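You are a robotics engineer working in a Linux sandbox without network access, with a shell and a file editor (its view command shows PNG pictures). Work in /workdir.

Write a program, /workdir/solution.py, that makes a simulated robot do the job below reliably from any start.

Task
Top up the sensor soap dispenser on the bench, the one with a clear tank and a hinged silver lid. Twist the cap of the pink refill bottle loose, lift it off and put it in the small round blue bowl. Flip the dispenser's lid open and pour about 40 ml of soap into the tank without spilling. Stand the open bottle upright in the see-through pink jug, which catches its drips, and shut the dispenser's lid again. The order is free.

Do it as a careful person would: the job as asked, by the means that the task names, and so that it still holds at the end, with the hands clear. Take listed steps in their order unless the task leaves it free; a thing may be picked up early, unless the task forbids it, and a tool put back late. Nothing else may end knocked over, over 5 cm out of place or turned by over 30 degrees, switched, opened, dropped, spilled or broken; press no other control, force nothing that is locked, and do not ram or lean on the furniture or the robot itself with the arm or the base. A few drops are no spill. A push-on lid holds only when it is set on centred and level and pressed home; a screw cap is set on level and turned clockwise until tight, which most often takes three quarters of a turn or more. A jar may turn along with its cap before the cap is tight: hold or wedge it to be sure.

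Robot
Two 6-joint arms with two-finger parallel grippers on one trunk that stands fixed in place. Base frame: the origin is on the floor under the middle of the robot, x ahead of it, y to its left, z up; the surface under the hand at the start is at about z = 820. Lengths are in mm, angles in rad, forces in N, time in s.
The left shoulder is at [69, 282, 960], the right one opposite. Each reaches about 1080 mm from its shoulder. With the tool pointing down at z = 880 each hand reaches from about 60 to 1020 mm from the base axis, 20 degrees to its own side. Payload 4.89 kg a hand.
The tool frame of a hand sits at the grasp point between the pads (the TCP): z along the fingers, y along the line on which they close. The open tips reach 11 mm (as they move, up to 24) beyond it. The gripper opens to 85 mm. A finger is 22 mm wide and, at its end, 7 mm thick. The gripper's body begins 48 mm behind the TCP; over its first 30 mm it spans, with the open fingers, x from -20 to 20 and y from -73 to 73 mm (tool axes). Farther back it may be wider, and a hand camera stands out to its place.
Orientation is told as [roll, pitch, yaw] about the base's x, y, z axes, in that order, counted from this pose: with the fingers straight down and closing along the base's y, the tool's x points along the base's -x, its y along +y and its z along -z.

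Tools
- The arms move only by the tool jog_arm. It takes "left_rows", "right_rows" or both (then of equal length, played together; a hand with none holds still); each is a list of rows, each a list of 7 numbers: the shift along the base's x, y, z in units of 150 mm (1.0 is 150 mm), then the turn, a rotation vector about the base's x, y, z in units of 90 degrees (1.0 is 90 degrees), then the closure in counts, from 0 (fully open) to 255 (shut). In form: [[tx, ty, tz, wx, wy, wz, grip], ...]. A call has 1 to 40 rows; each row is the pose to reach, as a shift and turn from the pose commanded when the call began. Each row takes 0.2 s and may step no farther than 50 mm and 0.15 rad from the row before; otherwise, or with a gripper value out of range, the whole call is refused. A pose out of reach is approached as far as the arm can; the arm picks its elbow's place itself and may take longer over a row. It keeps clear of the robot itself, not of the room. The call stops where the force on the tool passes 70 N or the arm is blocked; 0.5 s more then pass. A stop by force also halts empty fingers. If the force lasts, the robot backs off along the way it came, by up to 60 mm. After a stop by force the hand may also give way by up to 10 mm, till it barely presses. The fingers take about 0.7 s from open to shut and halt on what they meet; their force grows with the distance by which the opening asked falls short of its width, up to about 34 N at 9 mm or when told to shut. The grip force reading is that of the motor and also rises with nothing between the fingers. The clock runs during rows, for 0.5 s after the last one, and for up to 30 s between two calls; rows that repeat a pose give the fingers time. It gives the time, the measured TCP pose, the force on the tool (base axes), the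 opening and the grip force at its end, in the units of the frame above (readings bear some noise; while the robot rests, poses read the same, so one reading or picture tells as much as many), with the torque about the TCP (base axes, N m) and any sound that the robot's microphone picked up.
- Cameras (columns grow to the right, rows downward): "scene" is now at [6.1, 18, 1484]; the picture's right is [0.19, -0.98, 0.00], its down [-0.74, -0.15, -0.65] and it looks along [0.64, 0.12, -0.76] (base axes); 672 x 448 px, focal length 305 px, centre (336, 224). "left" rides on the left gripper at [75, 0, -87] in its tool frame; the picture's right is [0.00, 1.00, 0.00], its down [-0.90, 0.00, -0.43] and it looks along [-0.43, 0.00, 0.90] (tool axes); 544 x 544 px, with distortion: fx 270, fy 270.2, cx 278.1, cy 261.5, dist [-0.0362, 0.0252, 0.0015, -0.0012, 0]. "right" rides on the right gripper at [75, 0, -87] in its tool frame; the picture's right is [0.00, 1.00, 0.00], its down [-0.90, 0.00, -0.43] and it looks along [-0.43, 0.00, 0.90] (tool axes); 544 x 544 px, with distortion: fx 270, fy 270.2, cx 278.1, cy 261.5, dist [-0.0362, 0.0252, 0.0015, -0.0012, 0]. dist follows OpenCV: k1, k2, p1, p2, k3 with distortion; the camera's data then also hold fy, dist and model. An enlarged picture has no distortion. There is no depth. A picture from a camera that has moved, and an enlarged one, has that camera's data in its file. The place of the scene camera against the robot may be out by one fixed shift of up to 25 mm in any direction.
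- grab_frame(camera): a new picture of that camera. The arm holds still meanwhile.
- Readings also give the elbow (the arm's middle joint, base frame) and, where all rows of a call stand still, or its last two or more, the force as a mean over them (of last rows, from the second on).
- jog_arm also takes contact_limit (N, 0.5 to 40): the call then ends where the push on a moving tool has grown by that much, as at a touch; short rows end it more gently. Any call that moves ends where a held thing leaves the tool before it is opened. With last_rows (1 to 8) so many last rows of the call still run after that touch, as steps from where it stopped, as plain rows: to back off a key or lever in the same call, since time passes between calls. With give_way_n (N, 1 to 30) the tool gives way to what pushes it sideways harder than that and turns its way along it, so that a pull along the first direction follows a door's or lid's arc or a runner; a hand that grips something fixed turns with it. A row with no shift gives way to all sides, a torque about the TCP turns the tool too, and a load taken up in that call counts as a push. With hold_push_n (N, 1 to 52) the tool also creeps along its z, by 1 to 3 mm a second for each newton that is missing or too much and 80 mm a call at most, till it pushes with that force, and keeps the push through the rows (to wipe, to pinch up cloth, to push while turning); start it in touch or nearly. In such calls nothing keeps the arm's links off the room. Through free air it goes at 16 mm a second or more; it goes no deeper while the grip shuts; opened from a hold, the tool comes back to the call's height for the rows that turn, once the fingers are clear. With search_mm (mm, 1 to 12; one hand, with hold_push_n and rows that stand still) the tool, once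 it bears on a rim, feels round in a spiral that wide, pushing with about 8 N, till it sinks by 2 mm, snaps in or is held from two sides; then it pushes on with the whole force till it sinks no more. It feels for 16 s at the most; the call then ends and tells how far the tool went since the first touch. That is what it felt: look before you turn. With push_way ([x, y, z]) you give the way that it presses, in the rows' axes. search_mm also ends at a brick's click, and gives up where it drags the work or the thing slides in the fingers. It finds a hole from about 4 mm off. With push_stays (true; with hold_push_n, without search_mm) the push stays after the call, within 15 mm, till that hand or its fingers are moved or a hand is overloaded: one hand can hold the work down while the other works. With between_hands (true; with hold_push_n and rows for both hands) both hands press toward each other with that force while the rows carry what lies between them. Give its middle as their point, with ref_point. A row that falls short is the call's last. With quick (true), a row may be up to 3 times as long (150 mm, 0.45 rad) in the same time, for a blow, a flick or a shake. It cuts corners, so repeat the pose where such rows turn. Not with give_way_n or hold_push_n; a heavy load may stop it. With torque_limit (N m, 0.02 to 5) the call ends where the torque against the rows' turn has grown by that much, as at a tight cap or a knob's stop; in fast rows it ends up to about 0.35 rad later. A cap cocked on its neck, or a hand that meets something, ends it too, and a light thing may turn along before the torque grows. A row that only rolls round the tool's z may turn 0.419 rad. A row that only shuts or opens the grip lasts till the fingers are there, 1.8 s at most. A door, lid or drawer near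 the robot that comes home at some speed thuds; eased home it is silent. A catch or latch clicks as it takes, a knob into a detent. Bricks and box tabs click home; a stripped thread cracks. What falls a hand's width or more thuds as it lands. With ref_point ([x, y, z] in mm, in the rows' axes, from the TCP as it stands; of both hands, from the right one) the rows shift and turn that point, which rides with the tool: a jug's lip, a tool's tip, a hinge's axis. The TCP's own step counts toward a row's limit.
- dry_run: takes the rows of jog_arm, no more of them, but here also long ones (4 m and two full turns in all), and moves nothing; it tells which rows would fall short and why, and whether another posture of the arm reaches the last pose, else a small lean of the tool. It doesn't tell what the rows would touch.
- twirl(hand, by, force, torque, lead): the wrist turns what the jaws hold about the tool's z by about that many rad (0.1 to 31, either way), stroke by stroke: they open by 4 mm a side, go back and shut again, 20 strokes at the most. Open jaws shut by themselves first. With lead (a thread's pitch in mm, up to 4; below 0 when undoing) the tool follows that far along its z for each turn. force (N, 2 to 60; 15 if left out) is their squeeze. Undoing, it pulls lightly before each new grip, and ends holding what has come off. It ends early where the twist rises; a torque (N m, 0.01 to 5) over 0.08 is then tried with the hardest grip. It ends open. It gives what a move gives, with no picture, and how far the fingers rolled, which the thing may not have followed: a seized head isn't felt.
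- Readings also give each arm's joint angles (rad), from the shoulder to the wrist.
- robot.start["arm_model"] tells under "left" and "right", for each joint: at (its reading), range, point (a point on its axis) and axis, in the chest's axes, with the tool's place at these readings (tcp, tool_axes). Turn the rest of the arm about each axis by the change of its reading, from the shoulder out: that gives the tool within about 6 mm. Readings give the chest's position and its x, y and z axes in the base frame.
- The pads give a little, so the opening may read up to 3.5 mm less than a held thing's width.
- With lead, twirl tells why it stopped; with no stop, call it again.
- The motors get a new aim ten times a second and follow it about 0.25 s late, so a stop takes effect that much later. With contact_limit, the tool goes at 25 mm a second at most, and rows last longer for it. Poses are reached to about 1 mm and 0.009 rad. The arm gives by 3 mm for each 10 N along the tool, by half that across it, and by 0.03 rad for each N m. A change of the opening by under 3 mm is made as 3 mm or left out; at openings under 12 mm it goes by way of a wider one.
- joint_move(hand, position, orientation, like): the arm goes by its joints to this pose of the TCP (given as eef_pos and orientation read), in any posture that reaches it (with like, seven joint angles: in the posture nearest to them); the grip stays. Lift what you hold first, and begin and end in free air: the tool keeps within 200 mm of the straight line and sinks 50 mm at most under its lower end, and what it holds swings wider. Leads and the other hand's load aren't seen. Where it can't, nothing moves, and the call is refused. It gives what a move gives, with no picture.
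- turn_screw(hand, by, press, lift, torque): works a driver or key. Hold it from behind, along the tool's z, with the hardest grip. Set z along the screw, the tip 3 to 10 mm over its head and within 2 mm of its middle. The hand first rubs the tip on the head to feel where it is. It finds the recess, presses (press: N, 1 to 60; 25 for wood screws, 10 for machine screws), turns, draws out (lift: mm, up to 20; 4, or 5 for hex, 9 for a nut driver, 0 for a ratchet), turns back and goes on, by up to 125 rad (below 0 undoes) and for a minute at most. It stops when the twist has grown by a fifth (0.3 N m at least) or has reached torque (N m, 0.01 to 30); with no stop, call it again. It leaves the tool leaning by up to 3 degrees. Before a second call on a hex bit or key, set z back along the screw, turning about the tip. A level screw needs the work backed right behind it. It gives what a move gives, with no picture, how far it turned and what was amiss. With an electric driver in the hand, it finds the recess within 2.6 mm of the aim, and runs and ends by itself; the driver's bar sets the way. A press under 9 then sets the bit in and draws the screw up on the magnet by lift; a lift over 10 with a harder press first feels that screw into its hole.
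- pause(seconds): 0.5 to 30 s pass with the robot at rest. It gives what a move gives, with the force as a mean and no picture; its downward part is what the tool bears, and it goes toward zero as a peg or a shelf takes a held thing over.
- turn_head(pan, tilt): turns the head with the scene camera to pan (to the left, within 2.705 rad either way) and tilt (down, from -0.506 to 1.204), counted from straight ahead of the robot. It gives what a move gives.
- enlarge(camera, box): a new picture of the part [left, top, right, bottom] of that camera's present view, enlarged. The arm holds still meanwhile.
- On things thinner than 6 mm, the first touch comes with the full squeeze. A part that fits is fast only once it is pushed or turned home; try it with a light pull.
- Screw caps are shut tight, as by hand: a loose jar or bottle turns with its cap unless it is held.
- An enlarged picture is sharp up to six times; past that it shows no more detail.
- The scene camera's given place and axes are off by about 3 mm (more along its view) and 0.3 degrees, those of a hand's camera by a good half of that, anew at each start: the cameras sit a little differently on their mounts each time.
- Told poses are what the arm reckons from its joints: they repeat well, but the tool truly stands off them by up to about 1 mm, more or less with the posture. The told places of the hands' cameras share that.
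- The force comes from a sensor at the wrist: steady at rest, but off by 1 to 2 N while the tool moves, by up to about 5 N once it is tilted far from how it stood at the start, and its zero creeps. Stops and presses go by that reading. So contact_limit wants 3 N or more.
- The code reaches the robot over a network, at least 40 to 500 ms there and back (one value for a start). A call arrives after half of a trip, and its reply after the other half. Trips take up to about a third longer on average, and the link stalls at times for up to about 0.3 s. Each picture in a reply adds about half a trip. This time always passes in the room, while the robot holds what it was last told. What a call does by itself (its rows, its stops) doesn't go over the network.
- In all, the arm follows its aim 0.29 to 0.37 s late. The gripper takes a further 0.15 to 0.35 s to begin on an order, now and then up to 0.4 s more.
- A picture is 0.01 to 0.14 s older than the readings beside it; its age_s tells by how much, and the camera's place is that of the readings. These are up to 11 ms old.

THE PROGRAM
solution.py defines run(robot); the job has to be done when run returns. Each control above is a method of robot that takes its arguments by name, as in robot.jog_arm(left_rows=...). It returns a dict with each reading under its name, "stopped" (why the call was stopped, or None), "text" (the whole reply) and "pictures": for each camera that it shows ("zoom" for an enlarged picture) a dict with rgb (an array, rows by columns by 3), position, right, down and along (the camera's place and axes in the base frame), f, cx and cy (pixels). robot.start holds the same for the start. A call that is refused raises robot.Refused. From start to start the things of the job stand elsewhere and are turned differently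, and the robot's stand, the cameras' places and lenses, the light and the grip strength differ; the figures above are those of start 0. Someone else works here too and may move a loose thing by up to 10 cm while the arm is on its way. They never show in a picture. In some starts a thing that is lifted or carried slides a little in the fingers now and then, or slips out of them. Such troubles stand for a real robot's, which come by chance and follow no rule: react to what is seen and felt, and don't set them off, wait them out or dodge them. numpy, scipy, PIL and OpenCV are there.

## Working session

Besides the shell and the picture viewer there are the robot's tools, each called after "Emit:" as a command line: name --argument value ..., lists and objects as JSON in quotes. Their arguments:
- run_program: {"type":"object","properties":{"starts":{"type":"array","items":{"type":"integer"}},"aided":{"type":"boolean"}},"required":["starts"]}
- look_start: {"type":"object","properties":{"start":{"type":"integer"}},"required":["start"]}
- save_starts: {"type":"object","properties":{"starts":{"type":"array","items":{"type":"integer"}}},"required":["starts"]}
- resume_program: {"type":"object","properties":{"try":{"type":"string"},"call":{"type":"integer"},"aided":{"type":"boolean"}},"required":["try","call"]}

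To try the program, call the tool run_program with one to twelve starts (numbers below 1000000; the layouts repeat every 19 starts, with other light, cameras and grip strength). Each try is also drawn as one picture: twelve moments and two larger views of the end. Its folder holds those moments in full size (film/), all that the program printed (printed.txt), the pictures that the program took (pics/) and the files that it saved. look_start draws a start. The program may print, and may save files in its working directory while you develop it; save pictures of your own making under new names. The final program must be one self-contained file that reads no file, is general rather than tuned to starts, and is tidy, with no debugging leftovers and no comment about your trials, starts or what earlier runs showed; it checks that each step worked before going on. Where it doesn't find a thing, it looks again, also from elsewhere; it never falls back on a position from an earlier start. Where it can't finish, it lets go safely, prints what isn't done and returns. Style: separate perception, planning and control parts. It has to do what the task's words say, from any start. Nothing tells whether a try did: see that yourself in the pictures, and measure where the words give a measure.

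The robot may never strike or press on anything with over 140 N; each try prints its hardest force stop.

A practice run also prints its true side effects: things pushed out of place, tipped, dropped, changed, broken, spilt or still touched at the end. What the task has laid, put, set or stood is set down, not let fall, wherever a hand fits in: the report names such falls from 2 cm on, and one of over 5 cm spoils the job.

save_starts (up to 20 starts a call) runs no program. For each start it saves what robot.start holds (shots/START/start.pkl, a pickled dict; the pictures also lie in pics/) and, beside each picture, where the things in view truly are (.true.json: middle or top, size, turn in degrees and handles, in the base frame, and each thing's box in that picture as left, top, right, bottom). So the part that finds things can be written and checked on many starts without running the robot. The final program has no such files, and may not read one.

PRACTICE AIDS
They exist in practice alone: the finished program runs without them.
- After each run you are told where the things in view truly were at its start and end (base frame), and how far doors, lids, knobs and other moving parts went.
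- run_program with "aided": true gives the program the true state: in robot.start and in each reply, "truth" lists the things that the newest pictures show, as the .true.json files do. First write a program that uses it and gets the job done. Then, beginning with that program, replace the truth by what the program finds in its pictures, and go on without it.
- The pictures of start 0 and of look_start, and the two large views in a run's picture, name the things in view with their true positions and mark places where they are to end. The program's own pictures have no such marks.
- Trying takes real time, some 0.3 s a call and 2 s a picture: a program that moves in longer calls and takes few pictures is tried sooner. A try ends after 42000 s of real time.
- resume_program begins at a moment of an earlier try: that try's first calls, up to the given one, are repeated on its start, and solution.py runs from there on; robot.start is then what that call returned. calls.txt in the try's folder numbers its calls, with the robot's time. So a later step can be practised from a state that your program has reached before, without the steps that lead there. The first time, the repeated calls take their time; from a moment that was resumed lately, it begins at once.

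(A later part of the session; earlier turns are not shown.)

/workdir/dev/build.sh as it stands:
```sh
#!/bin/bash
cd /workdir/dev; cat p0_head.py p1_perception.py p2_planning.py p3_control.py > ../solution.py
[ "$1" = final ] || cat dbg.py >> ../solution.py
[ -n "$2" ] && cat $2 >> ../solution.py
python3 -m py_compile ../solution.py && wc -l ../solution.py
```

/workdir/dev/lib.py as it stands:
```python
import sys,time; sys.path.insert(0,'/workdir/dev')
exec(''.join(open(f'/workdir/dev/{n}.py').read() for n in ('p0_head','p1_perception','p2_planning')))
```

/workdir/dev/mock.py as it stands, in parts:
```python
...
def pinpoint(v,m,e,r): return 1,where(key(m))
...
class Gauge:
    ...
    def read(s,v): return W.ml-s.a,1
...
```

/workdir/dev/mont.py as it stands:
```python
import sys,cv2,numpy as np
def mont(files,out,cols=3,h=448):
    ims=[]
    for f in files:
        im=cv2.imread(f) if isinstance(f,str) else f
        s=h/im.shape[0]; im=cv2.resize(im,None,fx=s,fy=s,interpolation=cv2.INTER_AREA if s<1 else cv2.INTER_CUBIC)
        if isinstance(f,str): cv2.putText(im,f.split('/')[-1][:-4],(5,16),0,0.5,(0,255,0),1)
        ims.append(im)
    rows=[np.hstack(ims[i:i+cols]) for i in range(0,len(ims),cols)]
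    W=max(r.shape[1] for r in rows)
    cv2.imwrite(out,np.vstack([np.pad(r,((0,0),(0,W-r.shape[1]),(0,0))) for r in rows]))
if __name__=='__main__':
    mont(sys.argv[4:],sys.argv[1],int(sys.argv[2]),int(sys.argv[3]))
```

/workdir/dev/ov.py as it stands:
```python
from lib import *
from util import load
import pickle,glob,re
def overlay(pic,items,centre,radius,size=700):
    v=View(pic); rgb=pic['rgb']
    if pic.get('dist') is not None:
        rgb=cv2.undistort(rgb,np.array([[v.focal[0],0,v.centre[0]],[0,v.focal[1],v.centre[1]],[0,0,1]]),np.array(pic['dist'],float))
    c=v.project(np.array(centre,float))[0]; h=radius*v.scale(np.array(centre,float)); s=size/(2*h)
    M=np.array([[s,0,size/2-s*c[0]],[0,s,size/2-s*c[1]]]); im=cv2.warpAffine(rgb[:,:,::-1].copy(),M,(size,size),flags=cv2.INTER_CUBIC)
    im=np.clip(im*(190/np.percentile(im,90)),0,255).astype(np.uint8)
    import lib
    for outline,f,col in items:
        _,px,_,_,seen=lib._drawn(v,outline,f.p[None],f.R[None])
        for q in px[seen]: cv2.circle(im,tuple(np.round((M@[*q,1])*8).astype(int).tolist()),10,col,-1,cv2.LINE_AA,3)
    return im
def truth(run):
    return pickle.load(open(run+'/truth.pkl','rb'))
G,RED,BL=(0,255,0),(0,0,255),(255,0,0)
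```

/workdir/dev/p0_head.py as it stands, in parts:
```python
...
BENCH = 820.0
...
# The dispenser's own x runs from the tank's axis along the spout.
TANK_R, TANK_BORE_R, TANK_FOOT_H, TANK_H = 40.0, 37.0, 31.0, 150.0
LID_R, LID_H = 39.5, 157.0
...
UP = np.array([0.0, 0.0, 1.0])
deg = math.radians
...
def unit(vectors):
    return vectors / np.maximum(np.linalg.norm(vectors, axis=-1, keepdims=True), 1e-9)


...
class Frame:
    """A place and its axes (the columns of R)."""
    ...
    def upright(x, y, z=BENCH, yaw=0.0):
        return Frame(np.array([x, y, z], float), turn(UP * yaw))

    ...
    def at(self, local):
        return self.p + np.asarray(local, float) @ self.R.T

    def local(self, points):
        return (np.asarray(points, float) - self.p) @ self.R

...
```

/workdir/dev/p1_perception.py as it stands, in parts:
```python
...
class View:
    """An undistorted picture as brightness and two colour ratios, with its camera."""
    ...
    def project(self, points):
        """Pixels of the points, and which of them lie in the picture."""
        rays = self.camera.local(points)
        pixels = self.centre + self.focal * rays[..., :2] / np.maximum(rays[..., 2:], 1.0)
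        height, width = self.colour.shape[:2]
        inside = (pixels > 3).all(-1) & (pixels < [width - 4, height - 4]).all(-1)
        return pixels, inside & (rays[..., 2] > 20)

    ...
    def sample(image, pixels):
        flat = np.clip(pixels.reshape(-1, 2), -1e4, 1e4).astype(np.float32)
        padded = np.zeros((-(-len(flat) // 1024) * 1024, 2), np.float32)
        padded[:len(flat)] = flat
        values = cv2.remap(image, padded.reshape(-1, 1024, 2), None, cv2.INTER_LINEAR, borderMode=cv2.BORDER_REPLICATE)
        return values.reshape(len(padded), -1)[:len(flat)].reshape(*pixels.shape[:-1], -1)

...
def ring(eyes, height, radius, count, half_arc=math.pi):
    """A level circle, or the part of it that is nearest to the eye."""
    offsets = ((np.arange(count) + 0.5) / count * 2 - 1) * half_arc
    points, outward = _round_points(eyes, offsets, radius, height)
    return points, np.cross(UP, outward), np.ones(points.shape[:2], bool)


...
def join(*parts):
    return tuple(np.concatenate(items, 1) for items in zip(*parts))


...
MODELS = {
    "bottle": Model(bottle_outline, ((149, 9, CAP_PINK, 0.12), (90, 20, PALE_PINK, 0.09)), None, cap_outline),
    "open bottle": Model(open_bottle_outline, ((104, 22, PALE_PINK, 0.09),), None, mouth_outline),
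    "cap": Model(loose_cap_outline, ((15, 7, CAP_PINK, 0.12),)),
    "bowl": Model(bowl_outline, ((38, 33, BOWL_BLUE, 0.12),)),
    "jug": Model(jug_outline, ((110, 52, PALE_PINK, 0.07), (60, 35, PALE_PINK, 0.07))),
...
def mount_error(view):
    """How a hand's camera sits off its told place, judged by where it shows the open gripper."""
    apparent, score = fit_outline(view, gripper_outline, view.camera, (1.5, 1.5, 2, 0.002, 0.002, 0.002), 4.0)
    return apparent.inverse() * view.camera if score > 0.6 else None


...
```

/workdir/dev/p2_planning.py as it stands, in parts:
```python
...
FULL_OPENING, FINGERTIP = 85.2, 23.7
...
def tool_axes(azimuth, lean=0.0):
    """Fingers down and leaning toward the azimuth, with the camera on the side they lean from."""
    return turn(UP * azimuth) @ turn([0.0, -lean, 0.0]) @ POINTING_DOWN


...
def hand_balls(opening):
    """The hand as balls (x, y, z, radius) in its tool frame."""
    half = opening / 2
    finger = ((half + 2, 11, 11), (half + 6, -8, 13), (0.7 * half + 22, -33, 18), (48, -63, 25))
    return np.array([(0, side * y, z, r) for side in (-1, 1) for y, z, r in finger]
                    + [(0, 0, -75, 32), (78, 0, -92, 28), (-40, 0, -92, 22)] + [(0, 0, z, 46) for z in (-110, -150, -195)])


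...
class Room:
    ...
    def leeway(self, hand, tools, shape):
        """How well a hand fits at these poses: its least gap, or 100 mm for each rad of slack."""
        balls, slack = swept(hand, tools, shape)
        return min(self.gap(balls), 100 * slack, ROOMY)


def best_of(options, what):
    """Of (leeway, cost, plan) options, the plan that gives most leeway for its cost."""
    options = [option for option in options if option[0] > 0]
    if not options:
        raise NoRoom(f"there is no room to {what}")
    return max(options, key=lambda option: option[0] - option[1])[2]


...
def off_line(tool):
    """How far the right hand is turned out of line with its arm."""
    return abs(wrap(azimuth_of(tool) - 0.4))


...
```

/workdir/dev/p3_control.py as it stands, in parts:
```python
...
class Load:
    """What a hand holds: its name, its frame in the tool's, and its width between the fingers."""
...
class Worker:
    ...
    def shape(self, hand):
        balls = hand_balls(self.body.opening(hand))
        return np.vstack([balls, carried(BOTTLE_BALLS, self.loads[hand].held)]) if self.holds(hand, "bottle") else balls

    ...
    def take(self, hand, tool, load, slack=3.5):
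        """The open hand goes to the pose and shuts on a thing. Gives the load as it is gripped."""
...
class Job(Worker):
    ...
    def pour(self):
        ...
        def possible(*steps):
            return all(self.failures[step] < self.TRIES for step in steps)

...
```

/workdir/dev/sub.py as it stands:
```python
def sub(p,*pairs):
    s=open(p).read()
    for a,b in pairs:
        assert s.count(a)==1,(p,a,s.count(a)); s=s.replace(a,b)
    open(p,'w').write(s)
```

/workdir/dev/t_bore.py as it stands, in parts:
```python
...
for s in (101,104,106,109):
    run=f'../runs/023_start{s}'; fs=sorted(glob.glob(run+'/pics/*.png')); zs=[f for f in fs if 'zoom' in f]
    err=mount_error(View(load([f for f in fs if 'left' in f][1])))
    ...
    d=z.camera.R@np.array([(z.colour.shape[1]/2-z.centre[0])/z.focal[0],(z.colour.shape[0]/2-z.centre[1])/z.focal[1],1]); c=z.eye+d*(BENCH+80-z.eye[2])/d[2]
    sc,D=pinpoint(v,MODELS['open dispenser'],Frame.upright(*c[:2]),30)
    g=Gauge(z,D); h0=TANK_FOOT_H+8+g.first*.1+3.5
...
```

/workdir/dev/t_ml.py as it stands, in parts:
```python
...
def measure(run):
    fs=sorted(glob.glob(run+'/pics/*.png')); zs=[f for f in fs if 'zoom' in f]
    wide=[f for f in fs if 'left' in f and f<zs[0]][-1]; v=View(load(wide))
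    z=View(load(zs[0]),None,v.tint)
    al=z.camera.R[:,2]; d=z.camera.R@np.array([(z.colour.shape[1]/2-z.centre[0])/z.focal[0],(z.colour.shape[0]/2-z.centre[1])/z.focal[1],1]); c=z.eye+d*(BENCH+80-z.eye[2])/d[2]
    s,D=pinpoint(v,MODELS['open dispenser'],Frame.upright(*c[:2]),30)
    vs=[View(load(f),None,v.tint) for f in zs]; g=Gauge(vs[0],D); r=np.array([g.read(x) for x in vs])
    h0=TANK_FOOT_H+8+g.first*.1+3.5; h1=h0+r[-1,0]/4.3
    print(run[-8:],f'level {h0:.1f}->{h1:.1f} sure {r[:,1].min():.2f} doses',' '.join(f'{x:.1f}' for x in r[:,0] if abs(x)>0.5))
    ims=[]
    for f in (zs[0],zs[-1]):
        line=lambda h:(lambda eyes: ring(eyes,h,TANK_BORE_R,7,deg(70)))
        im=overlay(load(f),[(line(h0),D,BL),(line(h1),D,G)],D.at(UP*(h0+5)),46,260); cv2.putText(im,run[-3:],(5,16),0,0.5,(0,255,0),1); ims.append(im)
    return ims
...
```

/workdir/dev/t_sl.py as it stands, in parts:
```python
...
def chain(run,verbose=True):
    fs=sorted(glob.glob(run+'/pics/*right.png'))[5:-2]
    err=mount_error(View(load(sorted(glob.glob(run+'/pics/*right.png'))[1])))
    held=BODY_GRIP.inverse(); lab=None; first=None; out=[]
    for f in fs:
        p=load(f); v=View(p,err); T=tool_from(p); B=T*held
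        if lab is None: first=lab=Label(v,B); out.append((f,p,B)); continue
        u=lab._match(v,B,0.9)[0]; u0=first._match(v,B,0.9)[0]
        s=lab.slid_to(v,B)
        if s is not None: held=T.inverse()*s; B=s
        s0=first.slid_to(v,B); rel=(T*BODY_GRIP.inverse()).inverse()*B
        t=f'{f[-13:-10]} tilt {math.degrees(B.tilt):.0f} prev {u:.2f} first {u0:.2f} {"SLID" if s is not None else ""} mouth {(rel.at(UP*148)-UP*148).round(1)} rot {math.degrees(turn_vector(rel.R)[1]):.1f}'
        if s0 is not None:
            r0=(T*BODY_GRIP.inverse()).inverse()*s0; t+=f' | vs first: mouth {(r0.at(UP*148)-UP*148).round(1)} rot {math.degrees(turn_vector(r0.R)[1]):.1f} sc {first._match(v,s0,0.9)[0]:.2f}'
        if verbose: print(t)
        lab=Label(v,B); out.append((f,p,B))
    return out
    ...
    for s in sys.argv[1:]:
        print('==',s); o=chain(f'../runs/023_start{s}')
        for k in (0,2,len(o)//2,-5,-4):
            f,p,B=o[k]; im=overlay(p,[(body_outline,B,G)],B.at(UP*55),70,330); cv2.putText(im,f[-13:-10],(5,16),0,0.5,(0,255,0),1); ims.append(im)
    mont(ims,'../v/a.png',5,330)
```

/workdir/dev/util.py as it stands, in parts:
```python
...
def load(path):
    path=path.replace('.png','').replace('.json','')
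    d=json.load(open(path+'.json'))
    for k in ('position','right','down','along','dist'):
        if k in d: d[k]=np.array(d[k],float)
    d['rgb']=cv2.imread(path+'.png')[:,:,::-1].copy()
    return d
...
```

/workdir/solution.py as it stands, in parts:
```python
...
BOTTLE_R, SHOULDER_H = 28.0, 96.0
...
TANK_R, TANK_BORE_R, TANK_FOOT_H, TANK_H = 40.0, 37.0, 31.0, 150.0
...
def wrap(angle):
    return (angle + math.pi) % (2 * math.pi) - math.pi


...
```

View /workdir/v/a.png

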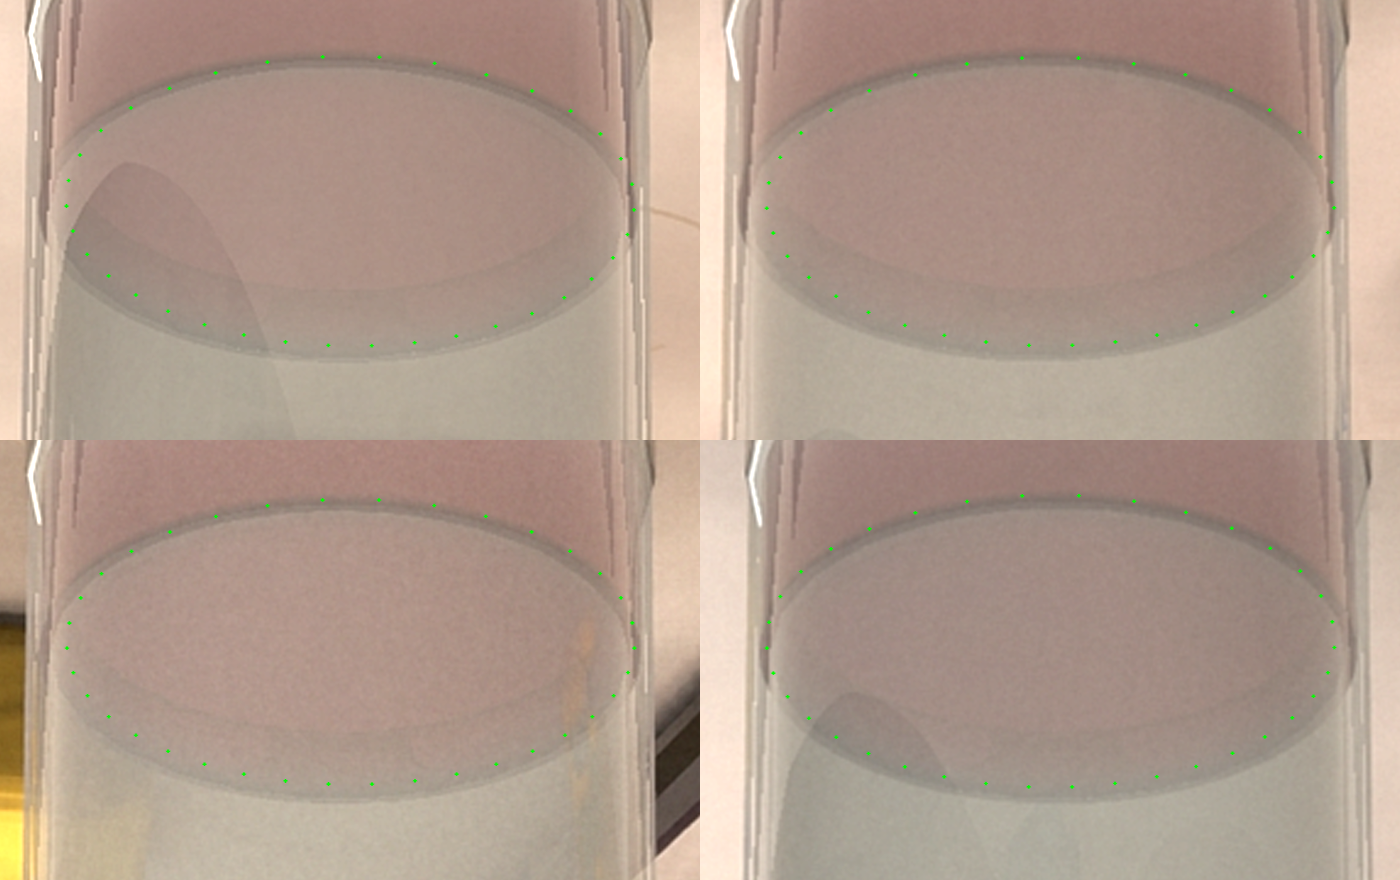

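```bash
cd /workdir/dev; cat /tmp/bash_jobs.1000/affd44c344d8/stdout | tail -4; python3 - <<'E'
import json,glob
f=sorted(glob.glob('../shots/*/pics/*scene.true.json'))[0]
d=json.load(open(f)); d=d if isinstance(d,list) else d.get('things',d)
for t in d:
    if 'soap' in t['name']: print({k:v for k,v in t.items() if k in('name','size','centre')})
E
cat > t_bore2.py <<'E'
from ov import *
from t_sl import chain,tool_from
from mont import mont
import matplotlib
E
cat > t_bore2.py <<'E'
from ov import *
from t_sl import chain,tool_from
from mont import mont
ims=[];rows=[]
for s in (101,103,104,106,107,111):
    run=f'../runs/023_start{s}'; fs=sorted(glob.glob(run+'/pics/*.png')); zs=[f for f in fs if 'zoom' in f]
    err=mount_error(View(load([f for f in fs if 'left' in f][1])))
    wide=[f for f in fs if 'left' in f and f<zs[0]][-1]; v=View(load(wide),err); z=View(load(zs[0]),err,v.tint)
    d=z.camera.R@np.array([(z.colour.shape[1]/2-z.centre[0])/z.focal[0],(z.colour.shape[0]/2-z.centre[1])/z.focal[1],1]); c=z.eye+d*(BENCH+80-z.eye[2])/d[2]
    sc,D=pinpoint(v,MODELS['open dispenser'],Frame.upright(*c[:2]),30)
    # profile across the soap's body, as distance of the ray from the axis
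    u=unit(np.cross(UP,z.eye-D.p)); L=np.linalg.norm((z.eye-D.p)[:2]); r=np.arange(-44,44,0.05); off=r*L/np.sqrt(L*L-r*r)
    pts=D.p+off[None,:,None]*u+np.arange(40,48,.5)[:,None,None]*UP
    prof=z.sample(z.colour,z.project(pts)[0]).mean(0)
    g=np.abs(np.gradient(prof[:,0],0.05)); pk=[(round(r[k],1),round(g[k],2)) for k in range(1,len(r)-1) if g[k]==g[max(0,k-6):k+7].max() and g[k]>0.06 and abs(r[k])>33]
    print(s,' '.join(f'{a}({b:.2f})' for a,b in pk))
    o=chain(run,False); errR=mount_error(View(load(sorted(glob.glob(run+'/pics/*right.png'))[1])))
    for f,p,B in (o[2],o[-1]):
        vv=View(p,errR); hs=np.arange(100,0,-0.2); arc=ring(B.local(vv.eye)[None],0.,27.,160,deg(50))[0]
        im=np.exp(vv.sample(vv.colour+vv.tint,vv.project(B.at(arc+hs[:,None,None]*UP))[0])[...,0]); im=np.clip(im/np.percentile(im,95)*230,0,255).astype(np.uint8); im=np.dstack([im]*3).copy()
        for h in range(10,100,10): cv2.line(im,(0,int((100-h)*5)),(12,int((100-h)*5)),(0,255,0),1); cv2.putText(im,str(h),(14,int((100-h)*5)+4),0,0.35,(0,255,0),1)
        cv2.putText(im,f'{s} t{math.degrees(B.tilt):.0f}',(50,14),0,0.45,(0,255,255),1); ims.append(im)
mont(ims,'../v/a.png',12,500)
E
python3 t_bore2.py
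```

```text
104 [0.31, 0.38, 0.45, 0.52, 0.55]
106 [0.28, 0.31, 0.4, 0.46, 0.49]
109 [0.31, 0.34, 0.44, 0.51, 0.57]
['../runs/023_start100/film/00_0s.png', '../runs/023_start100/film/01_12s.png', '../runs/023_start100/film/02_37s.png', '../runs/023_start100/film/03_55s.png', '../runs/023_start100/film/04_74s.png', '../runs/023_start100/film/05_119s.png', '../runs/023_start100/film/06_150s.png', '../runs/023_start100/film/07_186s.png', '../runs/023_start100/film/08_220s.png', '../runs/023_start100/film/09_259s.png', '../runs/023_start100/film/10_334s.png', '../runs/023_start100/film/11_382s.png']
{'name': 'soap refill bottle', 'centre': [613.0, 84.0, 894.0], 'size': [56.0, 56.0, 148.0]}
{'name': 'soap bowl', 'centre': [421.0, 194.0, 840.0], 'size': [84.0, 82.0, 41.0]}
{'name': 'sensor soap dispenser lid', 'centre': [526.0, -53.0, 975.0]}
{'name': 'sensor soap dispenser', 'centre': [533.0, -83.0, 895.0], 'size': [80.0, 146.0, 150.0]}
{'name': 'sensor soap dispenser switch', 'centre': [542.0, -130.0, 973.0]}
{'name': 'soap refill bottle cap', 'centre': [613.0, 84.0, 961.0], 'size': [34.0, 34.0, 20.0]}
101 -39.7(0.24) -37.1(0.25) -36.7(0.41) -35.8(0.09) 37.5(0.09) 38.2(0.41) 39.5(0.38) 41.4(0.26)
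103 -42.1(0.23) -40.4(0.09) -39.7(0.13) -38.3(0.27) -37.5(0.18) 35.0(0.14) 36.8(0.39) 38.7(0.27)
104 -38.7(0.20) -37.1(0.23) -36.1(0.23) -35.1(0.10) -34.5(0.10) 37.5(0.07) 37.9(0.07) 38.9(0.33) 40.0(0.30) 42.3(0.30)
106 -39.6(0.27) -38.0(0.15) -37.5(0.11) -36.9(0.16) -36.0(0.08) -35.1(0.08) 37.9(0.07) 38.6(0.18) 39.2(0.13) 40.1(0.12) 40.8(0.11) 42.2(0.29)
107 -37.7(0.18) -37.2(0.33) -36.2(0.42) -35.1(0.23) 38.3(0.31) 39.4(0.56) 40.3(0.22) 40.9(0.07) 42.2(0.21)
111 -41.2(0.29) -39.6(0.33) -39.1(0.42) -38.1(0.43) -37.0(0.20) -36.3(0.06) 34.7(0.34) 36.3(0.62) 37.0(0.30) 38.8(0.37)
```

View /workdir/v/a.png

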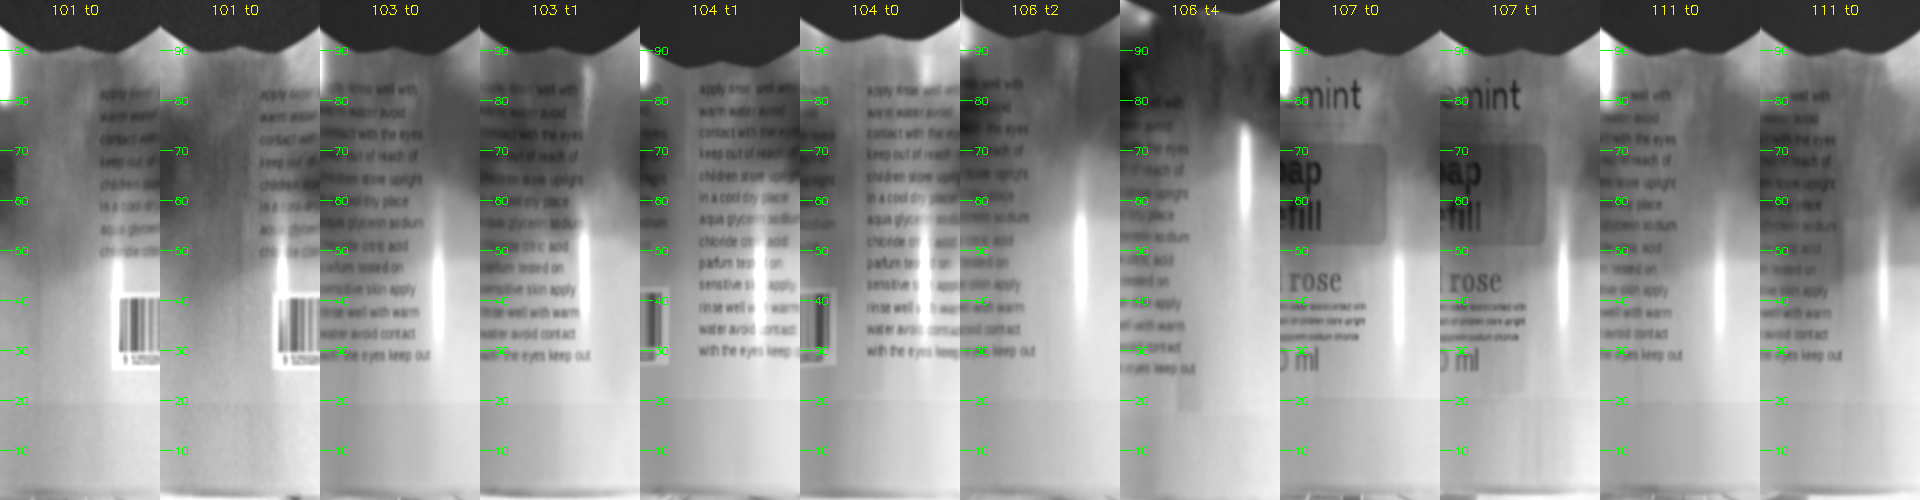

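```bash
cd /workdir/dev; sed -i 's/^TANK_R, TANK_BORE_R, TANK_FOOT_H, TANK_H = 40.0, 37.0, 31.0, 150.0/TANK_R, TANK_BORE_R, TANK_FOOT_H, TANK_H = 40.0, 37.5, 31.0, 150.0/' p0_head.py; grep -n "TANK_BORE_R" p[0-3]_[hpc]*.py | cut -c1-170; sed -i 's#h1=h0+r\[-1,0\]/4.3#h1=h0+r[-1,0]*1000/math.pi/TANK_BORE_R**2#' t_ml.py; python3 t_ml.py 023 | cut -c1-200; cat /tmp/bash_jobs.1000/affd44c344d8/stdout | tail -5 | cut -c1-200; cat /tmp/bash_jobs.1000/affd44c344d8/rc; cd ..; dev/build.sh final; awk 'length>120 {print FILENAME":"FNR": "$0}' dev/p[0-3]_[hpc]*.py
```

```text
p0_head.py:32:TANK_R, TANK_BORE_R, TANK_FOOT_H, TANK_H = 40.0, 37.5, 31.0, 150.0
p1_perception.py:361:    mouth = np.array([heading(2.4 * k) * math.sqrt(k / 150) * (TANK_BORE_R - 3) + UP * TANK_H for k in range(150)])
p1_perception.py:387:        lines, half = wall_lines(view, dispenser, TANK_BORE_R, self.LEVELS), round(3.5 / self.STEP)
p1_perception.py:401:        score, row = best_row(wall_lines(view, self.dispenser, TANK_BORE_R, self.LEVELS), self.meniscus)
p1_perception.py:402:        return (row - self.first) * self.STEP * math.pi * TANK_BORE_R ** 2 / 1000, score
start100 level 56.4->66.0 sure 0.87 doses 1.3 5.3 7.5 10.6 13.3 15.9 17.7 20.8 23.9 26.1 26.5 28.3 30.9 33.6 35.3 38.0 39.3 42.4
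start101 level 54.8->64.0 sure 0.88 doses 2.2 3.5 6.2 8.0 11.0 14.6 18.1 19.0 22.1 25.2 27.8 28.3 30.5 31.4 33.6 37.6 40.6
start102 level 57.6->66.7 sure 0.80 doses 3.1 5.7 9.3 13.3 15.9 19.4 21.6 23.9 30.9 34.0 36.2 38.0 40.2
start103 level 55.4->64.4 sure 0.84 doses 3.1 5.3 6.6 9.7 12.4 14.6 16.8 18.6 21.2 23.4 25.2 28.7 29.2 31.4 34.5 37.1 38.4 39.8
start104 level 55.1->64.6 sure 0.87 doses 2.7 5.3 6.2 8.8 11.0 12.8 19.4 19.4 23.0 26.5 27.4 30.0 31.8 35.3 38.0 39.3 42.0
start105 level 54.1->63.7 sure 0.81 doses 0.9 5.7 8.8 11.5 14.1 16.8 18.6 20.8 23.9 25.2 29.6 30.9 32.3 35.3 38.0 38.9 42.4
start106 level 54.6->63.8 sure 0.85 doses 2.7 4.4 7.1 10.2 12.4 14.1 14.1 14.6 22.1 27.4 29.2 32.7 34.9 37.1 39.3 40.6
start107 level 54.4->63.5 sure 0.87 doses 3.5 5.3 8.8 12.4 14.6 17.7 19.9 21.6 24.7 27.4 27.8 29.2 32.3 34.0 36.7 38.4 40.2
start108 level 54.7->64.3 sure 0.68 doses 0.9 4.4 6.6 8.4 11.9 14.6 17.2 19.4 19.4 19.4 25.2 29.6 31.8 31.8 32.3 35.3 39.3 42.4
start109 level 54.3->64.2 sure 0.89 doses 0.9 4.4 8.0 10.2 12.4 14.1 17.2 19.9 22.1 23.4 26.5 27.4 30.0 30.9 34.0 37.1 38.4 39.3 43.7
start110 level 54.9->64.1 sure 0.84 doses 0.9 4.0 6.2 7.5 11.0 14.1 14.1 18.6 22.1 25.6 27.8 29.2 31.4 31.8 34.9 36.2 39.3 40.6
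start111 level 57.0->66.4 sure 0.86 doses 0.9 2.7 4.4 6.2 8.0 13.3 17.7 21.2 23.0 26.9 27.8 30.0 32.7 35.3 36.2 37.1 41.5
101 [0.33, 0.37, 0.45, 0.51, 0.55]
104 [0.31, 0.38, 0.45, 0.52, 0.55]
106 [0.28, 0.31, 0.4, 0.46, 0.49]
109 [0.31, 0.34, 0.44, 0.51, 0.57]
['../runs/023_start100/film/00_0s.png', '../runs/023_start100/film/01_12s.png', '../runs/023_start100/film/02_37s.png', '../runs/023_start100/film/03_55s.png', '../runs/023_start100/film/04_74s.png', 
1509 ../solution.py
dev/p1_perception.py:12:         camera = Frame(np.array(picture["position"], float), np.array([picture[k] for k in ("right", "down", "along")]).T)
dev/p1_perception.py:289:         moves = [np.tile(axis, (len(points), 1)) for axis in now.R.T] + [np.cross(axis, points - now.p) for axis in now.R.T]
dev/p1_perception.py:370:     lines = ndimage.gaussian_filter(view.sample(view.colour, pixels) * view.CHANNEL_GAIN, (0.6 / step, 1.2, 0), order=(2, 0, 0))
dev/p2_planning.py:32:                     + [(0, 0, -75, 32), (78, 0, -92, 28), (-40, 0, -92, 22)] + [(0, 0, z, 46) for z in (-110, -150, -195)])
dev/p2_planning.py:67:     slack = min(np.min(s) for s in (elbow_angle - 0.2 - np.maximum(cosine - 1, 0), 2.8 - elbow_angle, shoulder_angle + 1.6,
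dev/p2_planning.py:252:     tools = [dispenser * Frame(np.array([10.0, 0.0, 340.0 if room.lid else 290.0]), tool_axes(azimuth)) for azimuth in (0.0, math.pi)]
dev/p2_planning.py:253:     return best_of([(room.leeway("right", [tool], hand_balls(FULL_OPENING)), 2 * off_line(tool), tool) for tool in tools],
dev/p2_planning.py:358:         options.append((leeway, 0.3 * (pour.heights[3:].mean() - TANK_H) + 6 * off_square + 3 * abs(azimuth - 0.6), pour))
dev/p2_planning.py:366:     for azimuth, lean, distance in itertools.product(np.radians(np.arange(-140, 21, 10)), np.radians([60, 52]), (290, 330)):
dev/p3_control.py:309:         self.loads = {"right": self.take("right", seen * BODY_GRIP, Load("bottle", BODY_GRIP.inverse(), 2 * BOTTLE_R)), "left": None}
dev/p3_control.py:390:             cap = self.take("left", bottle * grip, Load("cap", grip.inverse() * Frame.upright(0, 0, CAP_FOOT_H), 2 * CAP_R))
dev/p3_control.py:503:         floor = plan_set_down(self.room_for(hand), hand, self.loads[hand].held, self.shape(hand), self.room.things["bottle"].p)
dev/p3_control.py:517:         pouring = self.poured < ENOUGH_ML and possible(self.open_lid, self.fetch_bottle, self.pass_to_right, self.undo_cap,
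dev/p3_control.py:521:                  (not (self.capped or self.cap_laid or left) and possible(self.lay_cap_in_bowl), self.check_cap_in_bowl),cat: /tmp/bash_jobs.1000/affd44c344d8/rc: No such file or directory
```

```bash
cd /workdir/dev; cp ../solution.py /tmp/before.py; python3 - <<'E'
from sub import sub
sub('p1_perception.py',
('''        camera = Frame(np.array(picture["position"], float), np.array([picture[k] for k in ("right", "down", "along")]).T)
''','''        camera = Frame(np.array(picture["position"], float),
                       np.array([picture[k] for k in ("right", "down", "along")]).T)
'''),
('''        moves = [np.tile(axis, (len(points), 1)) for axis in now.R.T] + [np.cross(axis, points - now.p) for axis in now.R.T]
''','''        moves = ([np.tile(axis, (len(points), 1)) for axis in now.R.T]
                 + [np.cross(axis, points - now.p) for axis in now.R.T])
'''),
('''view.CHANNEL_GAIN, (0.6 / step, 1.2, 0), order=(2, 0, 0))
''','''view.CHANNEL_GAIN,
                                    (0.6 / step, 1.2, 0), order=(2, 0, 0))
'''))
sub('p2_planning.py',
('''(-40, 0, -92, 22)] + [(0, 0, z, 46)''','''(-40, 0, -92, 22)]
                    + [(0, 0, z, 46)'''),
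('''2.8 - elbow_angle, shoulder_angle + 1.6,
                                    2.9 - np.abs(wrap(wrist_angle - 1.8)), 3.0 - np.abs(roll), (span - 150) / 200,
                                    np.arccos(''','''2.8 - elbow_angle,
                                    shoulder_angle + 1.6, 2.9 - np.abs(wrap(wrist_angle - 1.8)), 3.0 - np.abs(roll),
                                    (span - 150) / 200, np.arccos('''),
('''tool_axes(azimuth)) for azimuth in (0.0, math.pi)]
    return best_of([(room.leeway("right", [tool], hand_balls(FULL_OPENING)), 2 * off_line(tool), tool) for tool in tools],
                   "look at the lid")''','''tool_axes(azimuth))
             for azimuth in (0.0, math.pi)]
    return best_of([(room.leeway("right", [tool], hand_balls(FULL_OPENING)), 2 * off_line(tool), tool)
                    for tool in tools], "look at the lid")'''),
('''        options.append((leeway, 0.3 * (pour.heights[3:].mean() - TANK_H) + 6 * off_square + 3 * abs(azimuth - 0.6), pour))
''','''        options.append((leeway, 0.3 * (pour.heights[3:].mean() - TANK_H) + 6 * off_square + 3 * abs(azimuth - 0.6),
                        pour))
'''),
('''np.radians(np.arange(-140, 21, 10)), np.radians([60, 52]), (290, 330)):''','''np.radians(np.arange(-140, 21, 10)),
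                                                     np.radians([60, 52]), (290, 330)):'''))
sub('p3_control.py',
('''2 * BOTTLE_R)), "left": None}''','''2 * BOTTLE_R)),
                      "left": None}'''),
('''self.take("left", bottle * grip, Load("cap", grip''','''self.take("left", bottle * grip,
                            Load("cap", grip'''),
('''self.shape(hand), self.room.things["bottle"].p)''','''self.shape(hand),
                              self.room.things["bottle"].p)'''),
('''self.pass_to_right, self.undo_cap,
                                                       self.pour, self.shut_lid)''','''self.pass_to_right,
                                                       self.undo_cap, self.pour, self.shut_lid)'''),
('''possible(self.lay_cap_in_bowl), self.check_cap_in_bowl),''','''possible(self.lay_cap_in_bowl),
                  self.check_cap_in_bowl),'''))
E
cd ..; dev/build.sh final; python3 -c "
import ast; print('same AST', ast.dump(ast.parse(open('solution.py').read()))==ast.dump(ast.parse(open('/tmp/before.py').read())))"; awk 'length>120' solution.py | wc -l; ps -eo etime,time,cmd | grep mock.py | head -3; tail -25 dev/mock.py | cut -c1-220
```

```text
1520 ../solution.py
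same AST True
0
      00:00 00:00:00 grep mock.py
    def __init__(s,*a): s.a=W.ml
    def read(s,v): return W.ml-s.a,1
    def tank_in_place(s,v): return True
def trial(i,seed,inject=(),fail=()):
    s,T=shot(i); W.rng=rng=np.random.default_rng(seed+100*i); W.notes=[]; W.ml=0; W.rows=0; W.onset=deg(rng.uniform(68,90)); W.inject=list(inject)
    T.setdefault('jug',T['bottle']*[1,0]+[-60,470])
    th={n:Frame.upright(*T[n]) for n in ('bottle','bowl','jug')}; th['dispenser']=Frame.upright(*T['dispenser'],BENCH,T['yaw']); moved=''
    if seed:
        n=list(th)[seed%4]; R={'bottle':30,'bowl':42,'jug':75,'dispenser':62}
        cen=lambda k,f: f.at([30,0,0]) if k=='dispenser' else f.p
        for _ in range(100):
            f=Frame.upright(*(th[n].p+heading(rng.uniform(0,7))*rng.uniform(40,100))[:2],BENCH,th[n].yaw+(rng.normal()*.3 if n=='dispenser' else 0))
            if all(np.linalg.norm(cen(n,f)-cen(k,g))>R[n]+R[k]+15 for k,g in th.items() if k!=n) and min(g.p[0] for g in th.values())-30<f.p[0]<max(g.p[0] for g in th.values())+40: break
        th[n]=f; moved=f'{n}->{f.p[:2].astype(int)}'
    W.th=th; W.job=job=Job(Rob(s)); t=time.time(); out=io.StringIO()
    for name in fail:
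        def bad(): raise Trouble('injected')
        bad.__name__=name; setattr(job,name,bad)
    with contextlib.redirect_stdout(out): job.work()
    txt=sorted(set(out.getvalue().strip().split('\n'))-{''})
    if txt or W.notes or job.left_undone() or fail: print(i,seed,moved,txt,sorted(set(W.notes)),job.left_undone(),[h for h in SIDE if job.loads[h]] or '',flush=True)
    return W.rows*.2,time.time()-t
if __name__=='__main__':
    a,b=int(sys.argv[1]),int(sys.argv[2])
    r=np.array([trial(i,k) for k in range(a,b) for i in ([int(x) for x in sys.argv[3:]] or range(19))]); print(len(r),'trials; motion s, cpu s',r.mean(0).round(),r.max(0).round())
```

Emit:
run_program --starts '[102,105]'

```text
start 102: the program ran to its end; ended at 371 s after 177 calls; force stops 0; side effects: none; picture: runs/024_start102/film.png
truly, at the start (base frame, mm): soap refill bottle middle [512.0, -187.0, 894.0], turned 138.0 degrees; soap bowl middle [378.0, -91.0, 840.0], turned 64.0 degrees; sensor soap dispenser lid middle [405.0, -356.0, 975.0], turned to -0.0 degrees (shut 0.0, open 100.0); sensor soap dispenser middle [397.0, -326.0, 895.0], turned -165.0 degrees; pink mug top [424.0, 447.0, 824.0], turned 149.0 degrees; soap refill bottle cap middle [512.0, -187.0, 961.0], turned 138.0 degrees; sensor soap dispenser switch middle [385.0, -280.0, 973.0], turned to -0.0 degrees (shut 0.0, open 24.0); sponge middle [510.0, -580.0, 838.0]; electric toothbrush button middle [705.0, 0.0, 920.0], slid to -0.0 (shut 0.0, open 2.0); bath thermometer button middle [631.0, -380.0, 834.0], slid to -0.0 (shut 0.0, open 2.0); tumbler middle [670.0, -280.0, 868.0], turned -90.0 degrees; bath thermometer middle [701.0, -380.0, 826.0], turned 0.0 degrees; electric toothbrush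 middle [720.0, 0.0, 931.0], turned -90.0 degrees; battery tester test button middle [645.0, 86.0, 839.0], slid to -0.0 (shut 0.0, open 2.0); powder brush middle [635.0, -579.0, 837.0], turned -90.0 degrees
truly, at the end (base frame, mm): soap refill bottle middle [423.0, 446.0, 898.0], turned -60.0 degrees; soap bowl middle [379.0, -90.0, 840.0], turned 64.0 degrees; sensor soap dispenser lid middle [405.0, -357.0, 975.0], turned to -0.0 degrees (shut 0.0, open 100.0); sensor soap dispenser middle [397.0, -327.0, 895.0], turned -166.0 degrees; pink mug top [424.0, 447.0, 824.0], turned 149.0 degrees; sensor soap dispenser switch middle [386.0, -281.0, 973.0], turned to -0.0 degrees (shut 0.0, open 24.0); water mug middle [409.0, 456.0, 877.0], turned 149.0 degrees
truly, parts that move: sensor soap dispenser lid turns from 0 (shut) to 100 (open) degrees: -0 at the start, -0 to 97.1 on the way, -0 at the end; sensor soap dispenser switch turns from 0 (shut) to 24 (open) degrees: -0 at the start, -0 to -0 on the way, -0 at the end; electric toothbrush button slides from 0 (shut) to 2 (open) mm: -0 at the start, -0 to -0 on the way, -0 at the end; bath thermometer button slides from 0 (shut) to 2 (open) mm: -0 at the start, -0 to -0 on the way, -0 at the end; battery tester test button slides from 0 (shut) to 2 (open) mm: -0 at the start, -0 to -0 on the way, -0 at the end; make-up drawer slides from 0 (shut) to 495 (open) mm: 0 at the start, 0 to 0 on the way, 0 at the end; battery tester minus spring slides from 0 (shut) to 3 (open) mm: -0 at the start, -0 to -0 on the way, -0 at the end; dental drawer slides from 0 (shut) to 495 (open) mm: 0 at the start, 0 to 0 on the way, 0 at the end
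Done: about 39 ml of soap poured.

start 105: the program ran to its end; ended at 568 s after 348 calls; force stops 0; side effects: soap dish tipped; gel brush was pushed out of place; soap dish was pushed out of place; soap dish was dropped, not set down; picture: runs/024_start105/film.png
truly, at the start (base frame, mm): soap refill bottle middle [562.0, 21.0, 894.0], turned -117.0 degrees; soap bowl middle [368.0, -55.0, 840.0], turned -17.0 degrees; sensor soap dispenser lid middle [493.0, -139.0, 975.0], turned to -0.0 degrees (shut 0.0, open 100.0); sensor soap dispenser middle [499.0, -169.0, 895.0], turned 11.0 degrees; pink mug top [403.0, 316.0, 824.0], turned -102.0 degrees; sensor soap dispenser switch middle [509.0, -216.0, 973.0], turned to -0.0 degrees (shut 0.0, open 24.0); soap refill bottle cap middle [562.0, 21.0, 961.0], turned -117.0 degrees; tumbler middle [670.0, -280.0, 868.0], turned -90.0 degrees; measuring jug middle [684.0, -149.0, 883.0], turned -150.0 degrees; bath thermometer button middle [631.0, -380.0, 834.0], slid to -0.0 (shut 0.0, open 2.0); water mug middle [399.0, 298.0, 877.0], turned -102.0 degrees; bath thermometer middle [701.0, -380.0, 826.0], turned 0.0 degrees
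truly, at the end (base frame, mm): 
truly, parts that move: sensor soap dispenser lid turns from 0 (shut) to 100 (open) degrees: -0 at the start, -0 to 97.2 on the way, 96.7 at the end; sensor soap dispenser switch turns from 0 (shut) to 24 (open) degrees: -0 at the start, -0 to -0 on the way, -0 at the end; bath thermometer button slides from 0 (shut) to 2 (open) mm: -0 at the start, -0 to -0 on the way, -0 at the end; electric toothbrush button slides from 0 (shut) to 2 (open) mm: -0 at the start, -0 to -0 on the way, -0 at the end; battery tester test button slides from 0 (shut) to 2 (open) mm: -0 at the start, -0 to -0 on the way, -0 at the end; make-up drawer slides from 0 (shut) to 495 (open) mm: 0 at the start, 0 to 0 on the way, 0 at the end; battery tester minus spring slides from 0 (shut) to 3 (open) mm: -0 at the start, -0 to -0 on the way, -0 at the end; wax warmer dial turns from 0 (shut) to 160 (open) degrees: 0 at the start, 0 to 0 on the way, 0 at the end
check_cap_in_bowl: the bowl is not to be found
check_cap_in_bowl: the bowl is not to be found
check_cap_in_bowl: the bowl is not to be found
check_cap_in_bowl: the cap is not to be found
Not done: the cap is not in the bowl.
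```

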